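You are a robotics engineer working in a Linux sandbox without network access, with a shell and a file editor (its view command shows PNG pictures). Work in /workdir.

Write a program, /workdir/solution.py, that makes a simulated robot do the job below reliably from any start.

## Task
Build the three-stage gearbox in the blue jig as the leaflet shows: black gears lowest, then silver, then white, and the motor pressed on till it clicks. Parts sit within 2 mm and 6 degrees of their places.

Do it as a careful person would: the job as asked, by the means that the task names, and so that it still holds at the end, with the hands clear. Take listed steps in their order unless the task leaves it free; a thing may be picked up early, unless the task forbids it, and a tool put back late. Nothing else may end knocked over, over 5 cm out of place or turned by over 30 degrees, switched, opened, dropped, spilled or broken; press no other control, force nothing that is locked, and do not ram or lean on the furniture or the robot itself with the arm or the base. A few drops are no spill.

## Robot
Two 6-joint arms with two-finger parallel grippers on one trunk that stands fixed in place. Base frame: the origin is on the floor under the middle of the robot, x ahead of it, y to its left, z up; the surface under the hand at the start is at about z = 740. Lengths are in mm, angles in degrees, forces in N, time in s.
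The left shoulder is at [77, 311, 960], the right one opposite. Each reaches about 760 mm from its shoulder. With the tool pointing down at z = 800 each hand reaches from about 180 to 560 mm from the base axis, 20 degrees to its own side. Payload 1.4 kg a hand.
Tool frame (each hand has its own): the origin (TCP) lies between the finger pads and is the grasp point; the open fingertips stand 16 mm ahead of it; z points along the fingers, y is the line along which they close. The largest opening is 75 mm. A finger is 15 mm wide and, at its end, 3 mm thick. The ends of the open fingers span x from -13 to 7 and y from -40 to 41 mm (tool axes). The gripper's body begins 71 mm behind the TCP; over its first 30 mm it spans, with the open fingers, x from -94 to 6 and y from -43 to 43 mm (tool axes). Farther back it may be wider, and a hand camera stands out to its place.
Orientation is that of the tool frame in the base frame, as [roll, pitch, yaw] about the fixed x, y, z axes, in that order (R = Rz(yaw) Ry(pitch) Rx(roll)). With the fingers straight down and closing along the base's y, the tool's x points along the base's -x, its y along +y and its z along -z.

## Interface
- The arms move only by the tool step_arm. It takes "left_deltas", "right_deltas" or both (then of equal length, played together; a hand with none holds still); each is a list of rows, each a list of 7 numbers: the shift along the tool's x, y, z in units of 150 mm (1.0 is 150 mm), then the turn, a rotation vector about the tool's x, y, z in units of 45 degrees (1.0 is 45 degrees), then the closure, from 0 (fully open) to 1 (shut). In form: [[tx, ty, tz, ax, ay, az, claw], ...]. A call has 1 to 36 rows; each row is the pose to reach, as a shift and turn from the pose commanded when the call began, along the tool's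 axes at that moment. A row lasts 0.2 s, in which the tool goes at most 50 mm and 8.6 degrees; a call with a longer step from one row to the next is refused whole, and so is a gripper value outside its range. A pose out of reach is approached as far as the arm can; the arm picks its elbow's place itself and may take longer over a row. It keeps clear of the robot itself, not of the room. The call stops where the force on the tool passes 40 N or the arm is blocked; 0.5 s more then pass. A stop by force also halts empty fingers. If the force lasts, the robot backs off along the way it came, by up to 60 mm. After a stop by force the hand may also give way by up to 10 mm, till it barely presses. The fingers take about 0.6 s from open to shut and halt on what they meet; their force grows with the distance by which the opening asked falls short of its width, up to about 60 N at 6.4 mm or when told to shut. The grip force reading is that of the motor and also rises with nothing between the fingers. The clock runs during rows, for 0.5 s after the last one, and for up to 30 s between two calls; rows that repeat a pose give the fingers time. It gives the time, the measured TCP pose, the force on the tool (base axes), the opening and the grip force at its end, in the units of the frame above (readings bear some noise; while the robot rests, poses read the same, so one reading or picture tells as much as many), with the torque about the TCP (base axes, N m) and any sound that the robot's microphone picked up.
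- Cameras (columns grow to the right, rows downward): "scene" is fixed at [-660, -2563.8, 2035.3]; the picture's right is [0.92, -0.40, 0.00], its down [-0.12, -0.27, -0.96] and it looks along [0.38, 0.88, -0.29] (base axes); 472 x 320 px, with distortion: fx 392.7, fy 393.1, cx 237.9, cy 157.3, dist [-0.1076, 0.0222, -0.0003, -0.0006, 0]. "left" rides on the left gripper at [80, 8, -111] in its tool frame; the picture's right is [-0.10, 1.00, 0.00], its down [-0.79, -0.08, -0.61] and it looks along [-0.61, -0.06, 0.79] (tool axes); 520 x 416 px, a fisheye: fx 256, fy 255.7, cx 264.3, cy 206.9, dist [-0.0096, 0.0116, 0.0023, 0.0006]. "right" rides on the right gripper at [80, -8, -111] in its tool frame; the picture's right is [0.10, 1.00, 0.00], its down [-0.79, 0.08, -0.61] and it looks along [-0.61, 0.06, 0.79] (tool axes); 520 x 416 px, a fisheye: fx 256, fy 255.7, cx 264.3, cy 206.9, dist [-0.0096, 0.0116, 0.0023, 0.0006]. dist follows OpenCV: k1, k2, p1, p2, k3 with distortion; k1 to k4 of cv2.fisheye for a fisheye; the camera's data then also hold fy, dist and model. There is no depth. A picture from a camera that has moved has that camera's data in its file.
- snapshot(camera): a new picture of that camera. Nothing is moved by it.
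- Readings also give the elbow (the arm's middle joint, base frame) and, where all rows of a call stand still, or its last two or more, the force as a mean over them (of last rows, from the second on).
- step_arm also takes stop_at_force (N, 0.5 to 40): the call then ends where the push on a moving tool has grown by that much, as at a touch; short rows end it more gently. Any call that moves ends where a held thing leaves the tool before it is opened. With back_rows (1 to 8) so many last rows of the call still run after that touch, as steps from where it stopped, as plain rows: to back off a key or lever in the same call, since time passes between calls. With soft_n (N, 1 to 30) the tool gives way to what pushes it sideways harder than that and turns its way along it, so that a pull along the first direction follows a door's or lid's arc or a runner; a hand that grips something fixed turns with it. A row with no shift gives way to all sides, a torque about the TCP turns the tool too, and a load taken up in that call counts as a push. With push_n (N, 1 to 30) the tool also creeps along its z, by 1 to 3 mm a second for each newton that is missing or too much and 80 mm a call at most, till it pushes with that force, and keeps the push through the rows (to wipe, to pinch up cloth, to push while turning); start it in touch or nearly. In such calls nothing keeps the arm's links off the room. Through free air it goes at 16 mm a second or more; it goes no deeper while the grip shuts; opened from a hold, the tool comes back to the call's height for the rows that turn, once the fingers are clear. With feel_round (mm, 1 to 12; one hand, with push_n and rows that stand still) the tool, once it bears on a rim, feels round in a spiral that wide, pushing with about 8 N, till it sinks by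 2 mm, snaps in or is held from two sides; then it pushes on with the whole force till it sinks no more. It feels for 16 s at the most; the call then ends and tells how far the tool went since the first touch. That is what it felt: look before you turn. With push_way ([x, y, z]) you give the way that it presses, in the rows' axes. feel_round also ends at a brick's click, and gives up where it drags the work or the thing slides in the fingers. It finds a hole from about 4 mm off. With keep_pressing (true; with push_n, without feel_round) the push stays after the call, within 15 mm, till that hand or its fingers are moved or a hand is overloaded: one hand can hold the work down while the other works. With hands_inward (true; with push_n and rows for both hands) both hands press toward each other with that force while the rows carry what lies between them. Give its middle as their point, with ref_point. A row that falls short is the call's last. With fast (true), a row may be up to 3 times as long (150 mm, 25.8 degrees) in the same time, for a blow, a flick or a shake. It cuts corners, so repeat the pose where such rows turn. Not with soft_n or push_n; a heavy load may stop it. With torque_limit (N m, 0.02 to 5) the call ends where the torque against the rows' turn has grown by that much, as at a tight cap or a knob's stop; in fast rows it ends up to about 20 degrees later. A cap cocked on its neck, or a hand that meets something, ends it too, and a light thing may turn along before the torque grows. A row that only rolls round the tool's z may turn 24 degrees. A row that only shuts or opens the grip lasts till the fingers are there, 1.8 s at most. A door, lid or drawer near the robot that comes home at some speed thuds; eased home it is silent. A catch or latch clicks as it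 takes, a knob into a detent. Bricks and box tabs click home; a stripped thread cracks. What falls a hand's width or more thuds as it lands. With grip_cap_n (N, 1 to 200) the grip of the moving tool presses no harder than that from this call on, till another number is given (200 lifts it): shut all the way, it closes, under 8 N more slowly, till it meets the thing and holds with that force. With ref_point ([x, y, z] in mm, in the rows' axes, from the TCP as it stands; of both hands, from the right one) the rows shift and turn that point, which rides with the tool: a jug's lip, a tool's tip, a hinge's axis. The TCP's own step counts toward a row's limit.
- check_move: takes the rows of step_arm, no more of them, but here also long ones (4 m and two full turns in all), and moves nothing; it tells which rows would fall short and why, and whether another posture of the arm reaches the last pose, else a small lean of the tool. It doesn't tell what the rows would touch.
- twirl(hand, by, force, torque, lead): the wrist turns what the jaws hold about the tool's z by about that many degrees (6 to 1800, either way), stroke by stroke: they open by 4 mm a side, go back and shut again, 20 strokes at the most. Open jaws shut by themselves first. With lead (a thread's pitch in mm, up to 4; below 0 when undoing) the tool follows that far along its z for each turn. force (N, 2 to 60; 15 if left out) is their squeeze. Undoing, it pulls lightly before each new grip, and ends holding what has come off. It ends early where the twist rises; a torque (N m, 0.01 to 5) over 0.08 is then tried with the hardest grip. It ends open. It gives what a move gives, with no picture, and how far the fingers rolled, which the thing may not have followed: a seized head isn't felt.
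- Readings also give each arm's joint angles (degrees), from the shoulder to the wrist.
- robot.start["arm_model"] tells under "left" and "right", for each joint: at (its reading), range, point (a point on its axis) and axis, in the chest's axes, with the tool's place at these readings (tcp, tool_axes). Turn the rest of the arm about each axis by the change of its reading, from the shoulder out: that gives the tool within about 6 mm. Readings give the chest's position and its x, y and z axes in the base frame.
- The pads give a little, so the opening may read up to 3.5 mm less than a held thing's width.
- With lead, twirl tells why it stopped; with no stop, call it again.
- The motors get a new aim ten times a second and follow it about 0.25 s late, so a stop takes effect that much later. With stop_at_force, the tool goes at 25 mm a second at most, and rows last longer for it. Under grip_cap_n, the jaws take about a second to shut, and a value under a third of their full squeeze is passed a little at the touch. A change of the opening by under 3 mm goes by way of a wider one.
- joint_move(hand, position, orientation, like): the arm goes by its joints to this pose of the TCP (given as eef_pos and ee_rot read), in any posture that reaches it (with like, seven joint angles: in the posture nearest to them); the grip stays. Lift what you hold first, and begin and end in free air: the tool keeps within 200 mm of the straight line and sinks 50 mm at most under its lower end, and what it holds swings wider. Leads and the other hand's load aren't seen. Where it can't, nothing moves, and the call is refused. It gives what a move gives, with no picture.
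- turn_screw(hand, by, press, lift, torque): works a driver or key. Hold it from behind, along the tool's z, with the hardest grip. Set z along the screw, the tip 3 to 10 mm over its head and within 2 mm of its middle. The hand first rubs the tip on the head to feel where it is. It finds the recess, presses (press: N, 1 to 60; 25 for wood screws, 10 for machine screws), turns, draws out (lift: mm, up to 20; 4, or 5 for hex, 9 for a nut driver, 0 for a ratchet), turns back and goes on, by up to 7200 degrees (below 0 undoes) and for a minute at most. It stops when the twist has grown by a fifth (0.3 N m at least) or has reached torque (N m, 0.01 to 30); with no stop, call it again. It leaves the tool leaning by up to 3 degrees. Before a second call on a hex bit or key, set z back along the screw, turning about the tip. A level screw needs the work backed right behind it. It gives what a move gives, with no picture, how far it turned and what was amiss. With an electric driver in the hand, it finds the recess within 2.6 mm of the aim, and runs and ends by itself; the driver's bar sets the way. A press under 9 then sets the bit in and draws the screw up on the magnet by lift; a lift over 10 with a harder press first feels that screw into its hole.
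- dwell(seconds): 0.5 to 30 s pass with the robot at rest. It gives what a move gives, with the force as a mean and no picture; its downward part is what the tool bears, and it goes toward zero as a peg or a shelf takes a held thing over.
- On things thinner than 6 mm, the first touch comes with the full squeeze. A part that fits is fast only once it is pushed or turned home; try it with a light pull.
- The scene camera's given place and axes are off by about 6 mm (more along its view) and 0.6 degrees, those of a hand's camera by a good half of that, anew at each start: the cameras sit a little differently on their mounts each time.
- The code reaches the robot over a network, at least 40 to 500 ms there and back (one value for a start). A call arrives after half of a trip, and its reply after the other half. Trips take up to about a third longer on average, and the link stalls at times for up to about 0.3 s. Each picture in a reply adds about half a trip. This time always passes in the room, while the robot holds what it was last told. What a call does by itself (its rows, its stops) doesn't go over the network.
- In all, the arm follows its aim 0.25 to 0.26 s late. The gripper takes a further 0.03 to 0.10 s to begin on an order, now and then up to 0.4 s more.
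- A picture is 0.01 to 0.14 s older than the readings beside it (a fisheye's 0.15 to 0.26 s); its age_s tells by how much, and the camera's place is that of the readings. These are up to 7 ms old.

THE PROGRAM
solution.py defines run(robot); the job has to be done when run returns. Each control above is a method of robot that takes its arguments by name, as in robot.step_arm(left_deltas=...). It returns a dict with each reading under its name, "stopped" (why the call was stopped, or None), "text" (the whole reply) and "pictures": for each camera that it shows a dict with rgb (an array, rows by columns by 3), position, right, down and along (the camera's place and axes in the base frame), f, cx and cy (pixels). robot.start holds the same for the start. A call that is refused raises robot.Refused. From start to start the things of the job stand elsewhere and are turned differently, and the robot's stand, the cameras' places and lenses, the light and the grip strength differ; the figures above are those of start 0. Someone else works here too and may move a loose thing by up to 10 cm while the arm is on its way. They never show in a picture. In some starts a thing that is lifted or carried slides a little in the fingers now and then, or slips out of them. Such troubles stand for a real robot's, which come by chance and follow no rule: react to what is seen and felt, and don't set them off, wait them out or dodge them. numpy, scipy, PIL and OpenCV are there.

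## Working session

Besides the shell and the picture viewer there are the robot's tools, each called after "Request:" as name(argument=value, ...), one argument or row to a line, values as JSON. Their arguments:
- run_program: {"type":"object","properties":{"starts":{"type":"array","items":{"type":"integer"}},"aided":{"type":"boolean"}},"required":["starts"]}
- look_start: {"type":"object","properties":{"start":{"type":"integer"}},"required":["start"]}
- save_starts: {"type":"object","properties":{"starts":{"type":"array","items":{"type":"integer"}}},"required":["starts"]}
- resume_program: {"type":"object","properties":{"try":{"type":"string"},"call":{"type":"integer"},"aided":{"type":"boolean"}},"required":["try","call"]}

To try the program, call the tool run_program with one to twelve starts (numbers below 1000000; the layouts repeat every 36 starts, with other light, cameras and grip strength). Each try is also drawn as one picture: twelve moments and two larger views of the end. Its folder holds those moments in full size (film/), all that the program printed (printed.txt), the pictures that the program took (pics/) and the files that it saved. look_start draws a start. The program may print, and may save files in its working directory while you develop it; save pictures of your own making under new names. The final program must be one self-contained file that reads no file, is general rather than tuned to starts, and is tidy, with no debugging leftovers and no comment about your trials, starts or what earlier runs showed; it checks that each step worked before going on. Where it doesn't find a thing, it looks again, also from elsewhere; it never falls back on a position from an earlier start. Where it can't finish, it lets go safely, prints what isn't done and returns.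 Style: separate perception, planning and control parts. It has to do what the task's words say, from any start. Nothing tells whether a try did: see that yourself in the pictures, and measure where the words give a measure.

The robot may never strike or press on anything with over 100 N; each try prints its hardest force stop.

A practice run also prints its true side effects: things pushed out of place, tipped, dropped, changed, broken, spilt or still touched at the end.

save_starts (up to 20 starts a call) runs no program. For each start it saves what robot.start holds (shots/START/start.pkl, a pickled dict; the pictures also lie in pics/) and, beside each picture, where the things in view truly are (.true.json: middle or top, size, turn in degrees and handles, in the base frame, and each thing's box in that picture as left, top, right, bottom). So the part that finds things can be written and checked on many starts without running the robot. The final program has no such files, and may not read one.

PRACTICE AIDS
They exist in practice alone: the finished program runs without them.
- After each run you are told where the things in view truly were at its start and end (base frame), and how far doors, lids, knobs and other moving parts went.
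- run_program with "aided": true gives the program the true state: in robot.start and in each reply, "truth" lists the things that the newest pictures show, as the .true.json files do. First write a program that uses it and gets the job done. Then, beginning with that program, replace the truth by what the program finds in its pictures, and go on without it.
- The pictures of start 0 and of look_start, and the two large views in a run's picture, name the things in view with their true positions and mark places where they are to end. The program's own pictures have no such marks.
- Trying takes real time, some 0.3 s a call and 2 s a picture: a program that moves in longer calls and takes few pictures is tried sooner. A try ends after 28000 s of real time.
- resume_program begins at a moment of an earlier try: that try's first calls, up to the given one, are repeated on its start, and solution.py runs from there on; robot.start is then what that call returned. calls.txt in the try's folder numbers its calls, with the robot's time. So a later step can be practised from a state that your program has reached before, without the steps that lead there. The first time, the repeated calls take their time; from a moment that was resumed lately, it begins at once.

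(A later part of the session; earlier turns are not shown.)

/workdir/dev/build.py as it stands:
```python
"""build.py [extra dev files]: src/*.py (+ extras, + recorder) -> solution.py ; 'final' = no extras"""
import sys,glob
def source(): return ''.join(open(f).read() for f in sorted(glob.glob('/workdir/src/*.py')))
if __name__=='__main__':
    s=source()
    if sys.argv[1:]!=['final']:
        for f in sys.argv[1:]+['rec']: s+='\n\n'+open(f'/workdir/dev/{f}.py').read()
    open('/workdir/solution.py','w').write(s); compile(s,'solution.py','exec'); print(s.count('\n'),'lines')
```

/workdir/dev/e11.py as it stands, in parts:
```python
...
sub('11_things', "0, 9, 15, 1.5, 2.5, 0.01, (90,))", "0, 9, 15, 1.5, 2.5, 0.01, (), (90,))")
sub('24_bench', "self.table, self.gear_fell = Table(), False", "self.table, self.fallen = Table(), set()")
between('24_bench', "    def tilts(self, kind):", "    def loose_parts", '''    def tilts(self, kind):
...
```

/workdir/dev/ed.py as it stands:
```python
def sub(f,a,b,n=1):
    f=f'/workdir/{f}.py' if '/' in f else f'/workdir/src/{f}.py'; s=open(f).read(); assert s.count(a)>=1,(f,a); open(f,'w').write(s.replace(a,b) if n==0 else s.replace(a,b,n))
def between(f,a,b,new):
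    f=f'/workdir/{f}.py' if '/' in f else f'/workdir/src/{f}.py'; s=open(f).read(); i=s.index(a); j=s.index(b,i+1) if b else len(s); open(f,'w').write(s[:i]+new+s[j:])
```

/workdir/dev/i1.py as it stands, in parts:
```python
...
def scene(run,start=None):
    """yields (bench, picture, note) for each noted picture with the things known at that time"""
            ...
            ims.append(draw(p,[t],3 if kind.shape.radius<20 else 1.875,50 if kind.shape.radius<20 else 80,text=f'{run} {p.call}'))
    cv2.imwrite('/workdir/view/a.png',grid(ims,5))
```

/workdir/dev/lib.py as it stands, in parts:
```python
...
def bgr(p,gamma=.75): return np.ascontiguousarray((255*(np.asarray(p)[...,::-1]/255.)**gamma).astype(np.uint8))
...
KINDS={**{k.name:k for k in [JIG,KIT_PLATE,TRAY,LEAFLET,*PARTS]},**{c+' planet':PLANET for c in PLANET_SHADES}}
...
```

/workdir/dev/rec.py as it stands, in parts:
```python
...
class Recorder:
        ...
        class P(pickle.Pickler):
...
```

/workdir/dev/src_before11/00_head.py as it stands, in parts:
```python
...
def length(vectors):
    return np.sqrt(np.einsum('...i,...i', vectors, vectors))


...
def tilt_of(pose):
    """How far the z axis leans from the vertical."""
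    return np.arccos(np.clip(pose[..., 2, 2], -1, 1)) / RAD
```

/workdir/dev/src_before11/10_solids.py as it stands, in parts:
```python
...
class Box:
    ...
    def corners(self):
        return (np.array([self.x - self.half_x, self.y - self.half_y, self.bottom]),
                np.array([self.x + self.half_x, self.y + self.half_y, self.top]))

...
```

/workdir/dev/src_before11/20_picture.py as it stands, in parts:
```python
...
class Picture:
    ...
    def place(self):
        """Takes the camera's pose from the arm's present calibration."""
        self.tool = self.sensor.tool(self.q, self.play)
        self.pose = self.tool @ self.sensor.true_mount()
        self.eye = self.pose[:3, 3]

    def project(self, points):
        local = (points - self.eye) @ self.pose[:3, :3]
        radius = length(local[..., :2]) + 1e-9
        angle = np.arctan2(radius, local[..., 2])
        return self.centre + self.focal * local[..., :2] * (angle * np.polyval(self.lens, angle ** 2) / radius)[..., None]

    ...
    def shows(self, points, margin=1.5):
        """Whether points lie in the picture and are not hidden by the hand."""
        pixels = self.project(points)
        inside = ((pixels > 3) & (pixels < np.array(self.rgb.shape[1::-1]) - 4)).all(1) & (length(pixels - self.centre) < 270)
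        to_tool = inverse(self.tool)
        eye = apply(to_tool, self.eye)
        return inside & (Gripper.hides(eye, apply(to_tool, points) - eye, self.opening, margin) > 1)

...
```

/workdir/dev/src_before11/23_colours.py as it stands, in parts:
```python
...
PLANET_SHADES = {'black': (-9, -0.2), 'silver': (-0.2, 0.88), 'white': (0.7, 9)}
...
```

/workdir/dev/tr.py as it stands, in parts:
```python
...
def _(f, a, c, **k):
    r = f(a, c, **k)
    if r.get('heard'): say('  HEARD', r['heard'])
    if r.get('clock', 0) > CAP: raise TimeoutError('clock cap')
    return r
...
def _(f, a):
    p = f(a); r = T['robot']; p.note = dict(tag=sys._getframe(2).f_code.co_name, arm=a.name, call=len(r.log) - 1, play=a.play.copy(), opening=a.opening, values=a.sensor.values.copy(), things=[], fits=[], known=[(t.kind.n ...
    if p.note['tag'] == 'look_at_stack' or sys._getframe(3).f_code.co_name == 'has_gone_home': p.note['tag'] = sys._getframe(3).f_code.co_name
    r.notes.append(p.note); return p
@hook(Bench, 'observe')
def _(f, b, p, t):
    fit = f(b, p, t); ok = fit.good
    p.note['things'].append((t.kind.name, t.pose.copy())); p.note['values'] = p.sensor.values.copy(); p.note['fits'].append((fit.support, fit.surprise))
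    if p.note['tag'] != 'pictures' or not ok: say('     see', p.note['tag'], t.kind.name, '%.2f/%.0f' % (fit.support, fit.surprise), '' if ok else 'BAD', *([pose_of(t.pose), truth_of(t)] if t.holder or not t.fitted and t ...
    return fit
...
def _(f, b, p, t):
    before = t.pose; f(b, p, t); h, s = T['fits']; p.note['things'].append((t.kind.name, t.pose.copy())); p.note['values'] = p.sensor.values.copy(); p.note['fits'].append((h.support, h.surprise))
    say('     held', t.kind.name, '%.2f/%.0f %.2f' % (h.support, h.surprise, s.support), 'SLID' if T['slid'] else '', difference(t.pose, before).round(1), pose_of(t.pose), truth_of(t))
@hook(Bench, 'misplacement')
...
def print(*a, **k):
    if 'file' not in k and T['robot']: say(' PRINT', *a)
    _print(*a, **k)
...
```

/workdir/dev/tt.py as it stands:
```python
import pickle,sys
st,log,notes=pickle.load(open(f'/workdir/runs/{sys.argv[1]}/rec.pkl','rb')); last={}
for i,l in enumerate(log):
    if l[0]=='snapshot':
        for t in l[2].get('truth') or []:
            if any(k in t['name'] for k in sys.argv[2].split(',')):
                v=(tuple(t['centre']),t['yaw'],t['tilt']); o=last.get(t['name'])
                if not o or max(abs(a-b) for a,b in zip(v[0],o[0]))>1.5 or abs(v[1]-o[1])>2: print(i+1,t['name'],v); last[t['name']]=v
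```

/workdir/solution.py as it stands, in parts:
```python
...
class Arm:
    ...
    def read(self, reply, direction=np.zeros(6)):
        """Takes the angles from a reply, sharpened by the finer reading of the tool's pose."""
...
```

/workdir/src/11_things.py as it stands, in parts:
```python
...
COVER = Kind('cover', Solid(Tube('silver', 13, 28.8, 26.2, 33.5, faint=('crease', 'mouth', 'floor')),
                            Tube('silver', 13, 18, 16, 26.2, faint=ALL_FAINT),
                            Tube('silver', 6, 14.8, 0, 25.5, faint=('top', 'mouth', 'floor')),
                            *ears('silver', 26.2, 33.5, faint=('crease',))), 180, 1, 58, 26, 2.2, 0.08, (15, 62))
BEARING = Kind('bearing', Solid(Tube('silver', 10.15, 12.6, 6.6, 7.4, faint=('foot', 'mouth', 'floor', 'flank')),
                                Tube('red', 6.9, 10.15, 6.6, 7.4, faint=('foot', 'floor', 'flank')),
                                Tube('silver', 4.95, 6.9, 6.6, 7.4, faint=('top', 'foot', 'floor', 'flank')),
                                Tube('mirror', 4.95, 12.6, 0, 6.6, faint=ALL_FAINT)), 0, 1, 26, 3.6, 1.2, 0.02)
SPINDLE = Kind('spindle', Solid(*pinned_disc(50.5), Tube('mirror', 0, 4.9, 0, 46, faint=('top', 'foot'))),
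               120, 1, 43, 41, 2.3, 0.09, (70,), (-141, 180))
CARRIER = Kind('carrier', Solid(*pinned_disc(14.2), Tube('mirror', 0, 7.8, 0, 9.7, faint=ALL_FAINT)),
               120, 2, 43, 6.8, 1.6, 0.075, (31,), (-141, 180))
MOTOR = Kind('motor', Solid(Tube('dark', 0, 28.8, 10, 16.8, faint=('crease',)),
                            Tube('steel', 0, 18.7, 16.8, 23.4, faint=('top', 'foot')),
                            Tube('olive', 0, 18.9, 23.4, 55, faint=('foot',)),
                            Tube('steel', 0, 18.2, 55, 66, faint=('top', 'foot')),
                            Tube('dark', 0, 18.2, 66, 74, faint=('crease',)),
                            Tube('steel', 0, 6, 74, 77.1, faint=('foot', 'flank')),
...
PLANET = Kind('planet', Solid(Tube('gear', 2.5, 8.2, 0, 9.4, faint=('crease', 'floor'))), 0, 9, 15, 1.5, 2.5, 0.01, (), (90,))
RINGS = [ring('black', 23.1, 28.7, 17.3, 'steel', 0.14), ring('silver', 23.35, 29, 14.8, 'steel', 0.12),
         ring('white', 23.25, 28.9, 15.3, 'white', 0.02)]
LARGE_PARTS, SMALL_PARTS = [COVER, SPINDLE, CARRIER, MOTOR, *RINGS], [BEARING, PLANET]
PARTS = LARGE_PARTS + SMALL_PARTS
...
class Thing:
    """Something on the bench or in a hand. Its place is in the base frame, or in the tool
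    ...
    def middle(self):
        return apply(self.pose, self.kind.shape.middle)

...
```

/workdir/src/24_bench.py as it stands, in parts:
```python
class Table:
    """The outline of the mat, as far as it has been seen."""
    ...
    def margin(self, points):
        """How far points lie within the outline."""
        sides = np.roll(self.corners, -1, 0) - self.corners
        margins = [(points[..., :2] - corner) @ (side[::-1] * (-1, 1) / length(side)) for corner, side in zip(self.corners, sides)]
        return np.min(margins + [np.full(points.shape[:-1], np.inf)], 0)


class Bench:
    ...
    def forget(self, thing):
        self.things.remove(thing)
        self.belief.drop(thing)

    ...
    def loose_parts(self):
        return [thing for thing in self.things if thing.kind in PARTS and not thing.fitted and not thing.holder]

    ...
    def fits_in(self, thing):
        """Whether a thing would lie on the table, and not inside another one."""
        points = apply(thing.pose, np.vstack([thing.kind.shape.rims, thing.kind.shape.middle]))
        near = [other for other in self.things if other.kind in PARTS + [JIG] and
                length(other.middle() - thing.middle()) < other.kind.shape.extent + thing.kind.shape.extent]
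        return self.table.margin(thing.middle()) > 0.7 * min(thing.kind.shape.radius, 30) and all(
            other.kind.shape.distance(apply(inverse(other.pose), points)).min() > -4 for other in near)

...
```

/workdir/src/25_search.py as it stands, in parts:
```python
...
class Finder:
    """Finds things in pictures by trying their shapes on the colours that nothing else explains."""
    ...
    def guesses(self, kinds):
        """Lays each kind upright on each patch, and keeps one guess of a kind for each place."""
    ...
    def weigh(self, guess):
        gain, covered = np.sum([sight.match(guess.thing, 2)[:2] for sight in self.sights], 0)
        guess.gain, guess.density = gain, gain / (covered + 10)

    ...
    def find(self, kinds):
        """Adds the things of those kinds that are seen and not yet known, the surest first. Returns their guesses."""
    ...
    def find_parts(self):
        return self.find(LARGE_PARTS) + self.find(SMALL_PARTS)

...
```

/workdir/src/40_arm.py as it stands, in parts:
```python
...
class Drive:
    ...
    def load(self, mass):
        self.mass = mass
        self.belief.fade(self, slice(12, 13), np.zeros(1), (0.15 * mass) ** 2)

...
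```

```bash
cd /workdir/dev; python3 - <<'E'
from ed import *
sub('dev/tr', """def _(f, b, p, t):
    fit = f(b, p, t); ok = fit.good""", """def _(f, b, p, t, *r, **k):
    fit = f(b, p, t, *r, **k); ok = fit.good""")
E
for s in 120 122; do cat ../runs/032_start$s/trace.txt | cut -c1-170; head -5 ../runs/032_start$s/printed.txt | cut -c1-200; done; grep -h "STEP" ../runs/032_start*/trace.txt; python3 tt.py 032_start120 "gear cover"
```

```text
 112 jig [ 376.3 -150.9  740. ] yaw 89.8 tilt 0.0
 112 == STEP 1 cover clock 205 cpu 12 []
 112   plan cover 0.52 [234.2 169.9 740. ] yaw 30.0 tilt 0.0 right pitch 8 cost 3.1  
 116  PRINT  part.inspected, self.inspect()
                                  ~~~~~~~~~~~~^^
  File "solution.py", line 2471, in <lambda>
    f = getattr(cls, name); setattr(cls, name, lambda *a, **k: g(f, *a, **k))
                                                               ~^^^^^^^^^^^^
  File "solution.py", line 2535, in _
    part = s.part; r = f(s)
                       ~^^^
  File "solution.py", line 2186, in inspect
    self.part = Finder(self.bench, [picture]).find_near(part)
                ~~~~~~~~~~~~~~~~~~~~~~~~~~~~~~~~~~~~~~~^^^^^^
  File "solution.py", line 1304, in find_near
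    fit = self.bench.observe(picture, part, dark)
  File "solution.py", line 2471, in <lambda>
    f = getattr(cls, name); setattr(cls, name, lambda *a, **k: g(f, *a, **k))
                                                               ~^^^^^^^^^^^^
TypeError: _() takes 4 positional arguments but 5 were given

 116  PRINT calls 116 pics 36 real 328 cpu 15
 part.inspected, self.inspect()
                                  ~~~~~~~~~~~~^^
  File "solution.py", line 2471, in <lambda>
    f = getattr(cls, name); setattr(cls, name, lambda *a, **k: g(f, *a, **k))
                                                               ~^^^^^^^^^^^^
  75      see pictures kit plate 0.78/50 BAD
 112 jig [ 475.5 -149.9  740.1] yaw 90.2 tilt 0.0
 112 == STEP 1 cover clock 167 cpu 14 ['white ring']
 112   plan cover 0.18 [390.3 -93.3 740. ] yaw 0.0 tilt 0.0 right pitch 8 cost 0.9  
 116  PRINT  part.inspected, self.inspect()
                                  ~~~~~~~~~~~~^^
  File "solution.py", line 2471, in <lambda>
    f = getattr(cls, name); setattr(cls, name, lambda *a, **k: g(f, *a, **k))
                                                               ~^^^^^^^^^^^^
  File "solution.py", line 2535, in _
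    part = s.part; r = f(s)
                       ~^^^
  File "solution.py", line 2186, in inspect
    self.part = Finder(self.bench, [picture]).find_near(part)
                ~~~~~~~~~~~~~~~~~~~~~~~~~~~~~~~~~~~~~~~^^^^^^
  File "solution.py", line 1304, in find_near
    fit = self.bench.observe(picture, part, dark)
  File "solution.py", line 2471, in <lambda>
    f = getattr(cls, name); setattr(cls, name, lambda *a, **k: g(f, *a, **k))
                                                               ~^^^^^^^^^^^^
TypeError: _() takes 4 positional arguments but 5 were given

 116  PRINT calls 116 pics 36 real 316 cpu 18
 part.inspected, self.inspect()
                                  ~~~~~~~~~~~~^^
  File "solution.py", line 2471, in <lambda>
    f = getattr(cls, name); setattr(cls, name, lambda *a, **k: g(f, *a, **k))
                                                               ~^^^^^^^^^^^^
  73 == STEP 1 cover clock 136 cpu 11 []
  76 == STEP 1 cover clock 124 cpu 12 []
  77 == STEP 1 cover clock 134 cpu 11 []
  72 == STEP 1 cover clock 126 cpu 12 []
  72 == STEP 1 cover clock 132 cpu 10 []
  75 == STEP 1 cover clock 122 cpu 11 []
 112 == STEP 1 cover clock 205 cpu 12 []
 112 == STEP 1 cover clock 167 cpu 14 ['white ring']
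  73 == STEP 1 cover clock 142 cpu 11 []
  75 == STEP 1 cover clock 141 cpu 12 []
  72 == STEP 1 cover clock 135 cpu 11 []
  76 == STEP 1 cover clock 159 cpu 12 []
4 gear cover ((233.0, 160.0, 759.0), 32.0, 0)
116 gear cover ((202.0, 133.0, 759.0), 33.0, 0)
```

```bash
cd /workdir/dev; cat > i8.py <<'E'
"""things known at the first inspection vs truth"""
from i1 import *
KN = {'gear cover': COVER, 'ball bearing': BEARING, 'output spindle': SPINDLE, 'planet carrier': CARRIER, 'geared motor': MOTOR, **{k.name + ' gear': k for k in RINGS}, **{c + ' planet gear': PLANET for c in PLANET_SHADES}}
for run in sys.argv[1:]:
    st,log,notes=pickle.load(open(f'/workdir/runs/{run}/rec.pkl','rb')); n=[n for n in notes if isinstance(n,dict) and n['tag']=='inspect'][0]
    tr={}
    for l in log[:n['call']]:
        if l[0]=='snapshot':
            for u in l[2].get('truth') or []:
                if u['name'] in KN: tr[(u['name'],tuple(u['centre']))]=u
    K=[Thing(KINDS[k],T) for k,T,_,_ in n['known'] if KINDS[k] in PARTS]; out=[]
    for u in tr.values():
        c=[t for t in K if t.kind is KN[u['name']]]; t=min(c,key=lambda t:length(t.middle()-u['centre']),default=None)
        d=length((t.middle()-u['centre'])[:2]) if t else 999
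        if d>12 or abs(tilt_of(t.pose)-u['tilt'])>10: out.append('%s %s t%.0f: d%.0f t%.0f'%(u['name'],u['centre'],u['tilt'],d,tilt_of(t.pose) if t else 0))
    print(run,len(tr),len(K),out)
E
python3 i8.py $(ls ../runs | grep '^032'); cat > i9.py <<'E'
from i1 import *
run,x,y=sys.argv[1],float(sys.argv[2]),float(sys.argv[3]); ims=[]
for n,make in scene(run):
    if n['tag']!='pictures': continue
    b,p=make(); pt=np.array([[x,y,750.]])
    if p.shows(pt)[0] and length(pt[0]-p.eye)<420:
        c=np.clip(p.project(pt[0]).astype(int),50,[470,366]); im=cv2.resize(bgr(p.rgb[c[1]-50:c[1]+50,c[0]-50:c[0]+50]),None,fx=2,fy=2)[::-1,::-1].copy(); cv2.putText(im,str(n['call']),(3,16),0,.5,(0,255,255),1); ims.append(im)
cv2.imwrite('/workdir/view/a.png',np.hstack(ims[:7]))
E
python3 i9.py 032_start122 277 -354
```

```text
032_start108 18 18 []
032_start111 18 18 []
032_start113 18 18 []
032_start114 18 18 []
032_start116 17 18 []
032_start118 18 18 ['planet carrier [315.0, 240.0, 753.0] t31: d1 t0']
032_start120 18 18 []
032_start122 18 17 ['white ring gear [277.0, -354.0, 750.0] t0: d999 t0']
032_start123 18 18 []
032_start125 18 18 []
032_start127 18 18 []
032_start128 18 18 []
```

View /workdir/view/a.png

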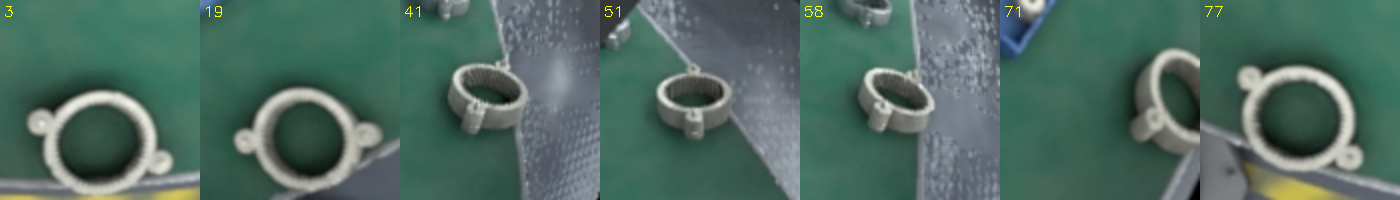

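```bash
cd /workdir/dev; cat > i10.py <<'E'
from i1 import *
run,x,y=sys.argv[1],float(sys.argv[2]),float(sys.argv[3]); kind=KINDS[sys.argv[4]]; lo,hi=map(int,sys.argv[5:7]); ps=[]
S=[(n,make) for n,make in scene(run)]; last={n['arm']:n['values'] for n,_ in S}
for n,make in S:
    if lo<=n['call']<=hi and n['tag']=='pictures': b,p=make(); p.sensor.values[:]=last[n['arm']]; p.place(); ps.append(p)
b,_=S[-1][1]()
for t in b.loose_parts(): b.forget(t)
b.table=Table(); f=Finder(b,ps); print(len(ps),'margin',b.table.margin(np.array([x,y,0])),b.table.corners.round().tolist())
G=f.guesses(LARGE_PARTS)
for g in G:
    if length(g.thing.middle()[:2]-(x,y))<30: f.weigh(g); print(g.thing.kind.name,g.thing.middle(),'%.0f %.2f'%(g.gain,g.density),b.fits_in(g.thing))
print([(g.thing.kind.name,g.thing.middle()[:2].round(),round(g.density,1)) for g in f.find(LARGE_PARTS)])
E
python3 i10.py 032_start122 277 -354 "white ring" 0 38;python3 i10.py 032_start122 277 -354 "white ring" 76 112; sed -n 1,40p ../src/23_colours.py
```

```text
12 margin 16.381524740253006 [[991.0, 549.0], [973.0, 553.0], [588.0, 557.0], [259.0, 551.0], [257.0, 456.0], [261.0, -520.0], [269.0, -834.0], [324.0, -837.0], [526.0, -837.0], [692.0, -833.0], [938.0, -730.0], [969.0, -670.0], [1010.0, -533.0], [1025.0, 211.0], [999.0, 504.0]]
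white ring [ 281.44 -354.45  750.4 ] 1747 1.10 False
carrier [ 287.   -330.51  751.35] -2077 -0.90 True
silver ring [ 277.08 -358.2   750.15] 652 0.46 False
cover [ 287.29 -331.95  759.5 ] -8429 -1.84 True
[('cover', array([392., -93.]), np.float64(2.6)), ('carrier', array([477., -38.]), np.float64(2.9)), ('motor', array([662., 169.]), np.float64(2.5)), ('spindle', array([310., 153.]), np.float64(2.6)), ('carrier', array([ 292., -149.]), np.float64(2.8)), ('black ring', array([340.,   8.]), np.float64(1.9)), ('silver ring', array([ 312., -521.]), np.float64(2.6))]
12 margin 17.417584574688526 [[957.0, 552.0], [584.0, 557.0], [335.0, 555.0], [259.0, 551.0], [258.0, 41.0], [260.0, -479.0], [267.0, -830.0], [271.0, -834.0], [283.0, -837.0], [385.0, -839.0], [698.0, -834.0], [929.0, -757.0], [1017.0, -523.0], [1025.0, 370.0], [1013.0, 429.0], [974.0, 539.0]]
white ring [ 275.26 -353.81  750.4 ] 2478 2.01 False
silver ring [ 274.1  -353.47  750.15] 1042 0.88 False
[('cover', array([393., -88.]), np.float64(2.5)), ('carrier', array([476., -37.]), np.float64(2.8)), ('motor', array([663., 169.]), np.float64(2.6)), ('spindle', array([310., 154.]), np.float64(2.7)), ('carrier', array([ 293., -150.]), np.float64(2.6)), ('black ring', array([338.,   6.]), np.float64(2.1)), ('silver ring', array([ 312., -521.]), np.float64(2.8))]


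# Each material's log brightness, greenness and blueness, and their spreads, balanced on the mat.
COLOURS = {
    'mat': ((-.25, .58, -.23), (.3, .1, .05)),
    'blue': ((.15, .36, .57), (.4, .07, .1)),
    'grey': ((.3, .04, .07), (.25, .06, .05)),
    'cream': ((.87, -.03, -.08), (.13, .04, .03)),
    'paper': ((.75, 0, -.04), (.3, .05, .04)),
    'white': ((.72, 0, -.06), (.3, .06, .04)),
    'silver': ((.22, .04, .01), (.3, .07, .04)),
    'steel': ((-.03, .03, .01), (.36, .07, .04)),
    'glare': ((.8, 0, 0), (.6, .08, .055)),
    'mirror': ((-.3, .25, -.1), (.5, .22, .1)),
    'dark': ((-.7, .04, .01), (.3, .07, .05)),
    'black': ((-1.25, .13, .01), (.4, .13, .08)),
    'black on blue': ((-1.2, .22, .3), (.35, .1, .15)),
    'olive': ((-.52, .06, -.1), (.38, .08, .08)),
    'red': ((-.1, -.45, -.02), (.3, .3, .05)),
}
LOOKS = {'gear': ('black', 'black on blue', 'dark', 'grey', 'silver', 'white'), 'steel': ('steel', 'glare'), 'silver': ('silver', 'glare')}
MAT_COLOUR = (.47, 1, .79)
FLOORS = ('mat', 'cream', 'blue', 'grey')
PLANET_SHADES = {'black': (-9, -0.2), 'silver': (-0.2, 0.88), 'white': (0.7, 9)}


class Sight:
    """A picture as colours: how well each material fits each pixel, and how well the things
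    that are already known explain it."""
    FARTHEST, MOST_GAIN = 520, 3.0

    def __init__(self, picture):
        picture.place()
        self.picture, self.size = picture, picture.rgb.shape[:2]
        pixels = np.mgrid[:self.size[1], :self.size[0]].T.astype(np.float32)
        self.rays = np.float16(picture.rays(pixels))
        self.ground = picture.at_height(pixels[1::3, 1::3], TABLE)
        away = length(self.ground - picture.eye)
        seen = picture.shows(self.ground.reshape(-1, 3), 3).reshape(away.shape)
        red, green, blue = cv2.split(np.float32(picture.rgb[1::3, 1::3]))
```

```bash
cd /workdir/dev; python3 - <<'E'
from ed import *
sub('24_bench', "self.table.margin(thing.middle()) > 0.7 * min(thing.kind.shape.radius, 30) and all(", "self.table.margin(thing.middle()) > 6 and all(")
E
cat > i11.py <<'E'
"""replay the first survey with the final calibration; compare with truth"""
from i1 import *
cv2.setNumThreads(1)
KN = {'gear cover': COVER, 'ball bearing': BEARING, 'output spindle': SPINDLE, 'planet carrier': CARRIER, 'geared motor': MOTOR, **{k.name + ' gear': k for k in RINGS}, **{c + ' planet gear': PLANET for c in PLANET_SHADES}}
def go(run):
    S=[]; ps=[]; tr={}
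    for n,make in scene(run):
        S.append((n,make))
        if n['tag']=='inspect': break
    last={n['arm']:n['values'] for n,_ in S}
    for n,make in S[:12]:
        b,p=make(); p.sensor.values[:]=last[n['arm']]; p.place(); ps.append(p)
        for u in p.truth or []:
            if u['name'] in KN: tr[(u['name'],tuple(u['centre']))]=u
    b,_=S[-1][1]()
    for t in b.loose_parts(): b.forget(t)
    b.table=Table(); G=Finder(b,ps).find_parts(); K=[g.thing for g in G]; out=[]
    for u in tr.values():
        c=[t for t in K if t.kind is KN[u['name']]]; t=min(c,key=lambda t:length(t.middle()-u['centre']),default=None)
        d=length((t.middle()-u['centre'])[:2]) if t else 999
        if d>14: out.append('%s %s t%.0f: d%.0f'%(u['name'],u['centre'],u['tilt'],d))
    print(run,len(tr),len(K),out,'least margin %.0f'%min(b.table.margin(t.middle()) for t in K),flush=True)
if __name__=='__main__':
    from multiprocessing import Pool
    with Pool(2) as P: P.map(go,sys.argv[1:],1)
E
time python3 i11.py $(ls ../runs | grep '^03[12]')
```

```text
031_start74 18 18 [] least margin 49
031_start73 17 18 [] least margin 60
031_start77 18 18 [] least margin 37
031_start83 18 18 ['silver planet gear [376.0, -251.0, 745.0] t0: d109'] least margin 81
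031_start88 16 18 [] least margin 41
031_start89 18 18 [] least margin 32
031_start90 18 18 ['black planet gear [732.0, -419.0, 745.0] t0: d249'] least margin 52
031_start94 18 18 [] least margin 20
032_start108 18 18 [] least margin 58
032_start111 18 18 [] least margin 51
032_start113 18 18 ['white planet gear [768.0, -391.0, 745.0] t0: d69'] least margin 36
032_start114 17 18 [] least margin 33
032_start116 17 18 [] least margin 40
032_start118 18 18 [] least margin 56
032_start120 18 17 ['white ring gear [225.0, -347.0, 750.0] t0: d999'] least margin 50
032_start122 18 18 [] least margin 17
032_start123 18 18 [] least margin 44
032_start125 18 18 [] least margin 32
032_start127 18 18 [] least margin 35
032_start128 17 18 [] least margin 28
real	1m4.687s
user	2m1.351s
sys	0m0.863s
```

```bash
cd /workdir/dev; python3 build.py tr; python3 - <<'E'
import re
src=open('/workdir/solution.py').read()
ns={}
import os; os.chdir('/tmp'); 
import ast,inspect
tree=ast.parse(src); defs={}
for c in tree.body:
    if isinstance(c,ast.ClassDef):
        for f in c.body:
            if isinstance(f,ast.FunctionDef): defs[c.name,f.name]=f
for f in tree.body:
    if isinstance(f,ast.FunctionDef) and f.decorator_list and getattr(getattr(f.decorator_list[0],'func',0),'id','')=='hook':
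        a=f.decorator_list[0].args; o=defs[a[0].id,a[1].value]
        n,m=len(f.args.args)-1,len(o.args.args)
        if n!=m and not f.args.vararg: print('CHECK',a[0].id,a[1].value,n,m,bool(f.args.kwarg))
E
```

```text
2602 lines
CHECK Arm dip 3 4 True
```

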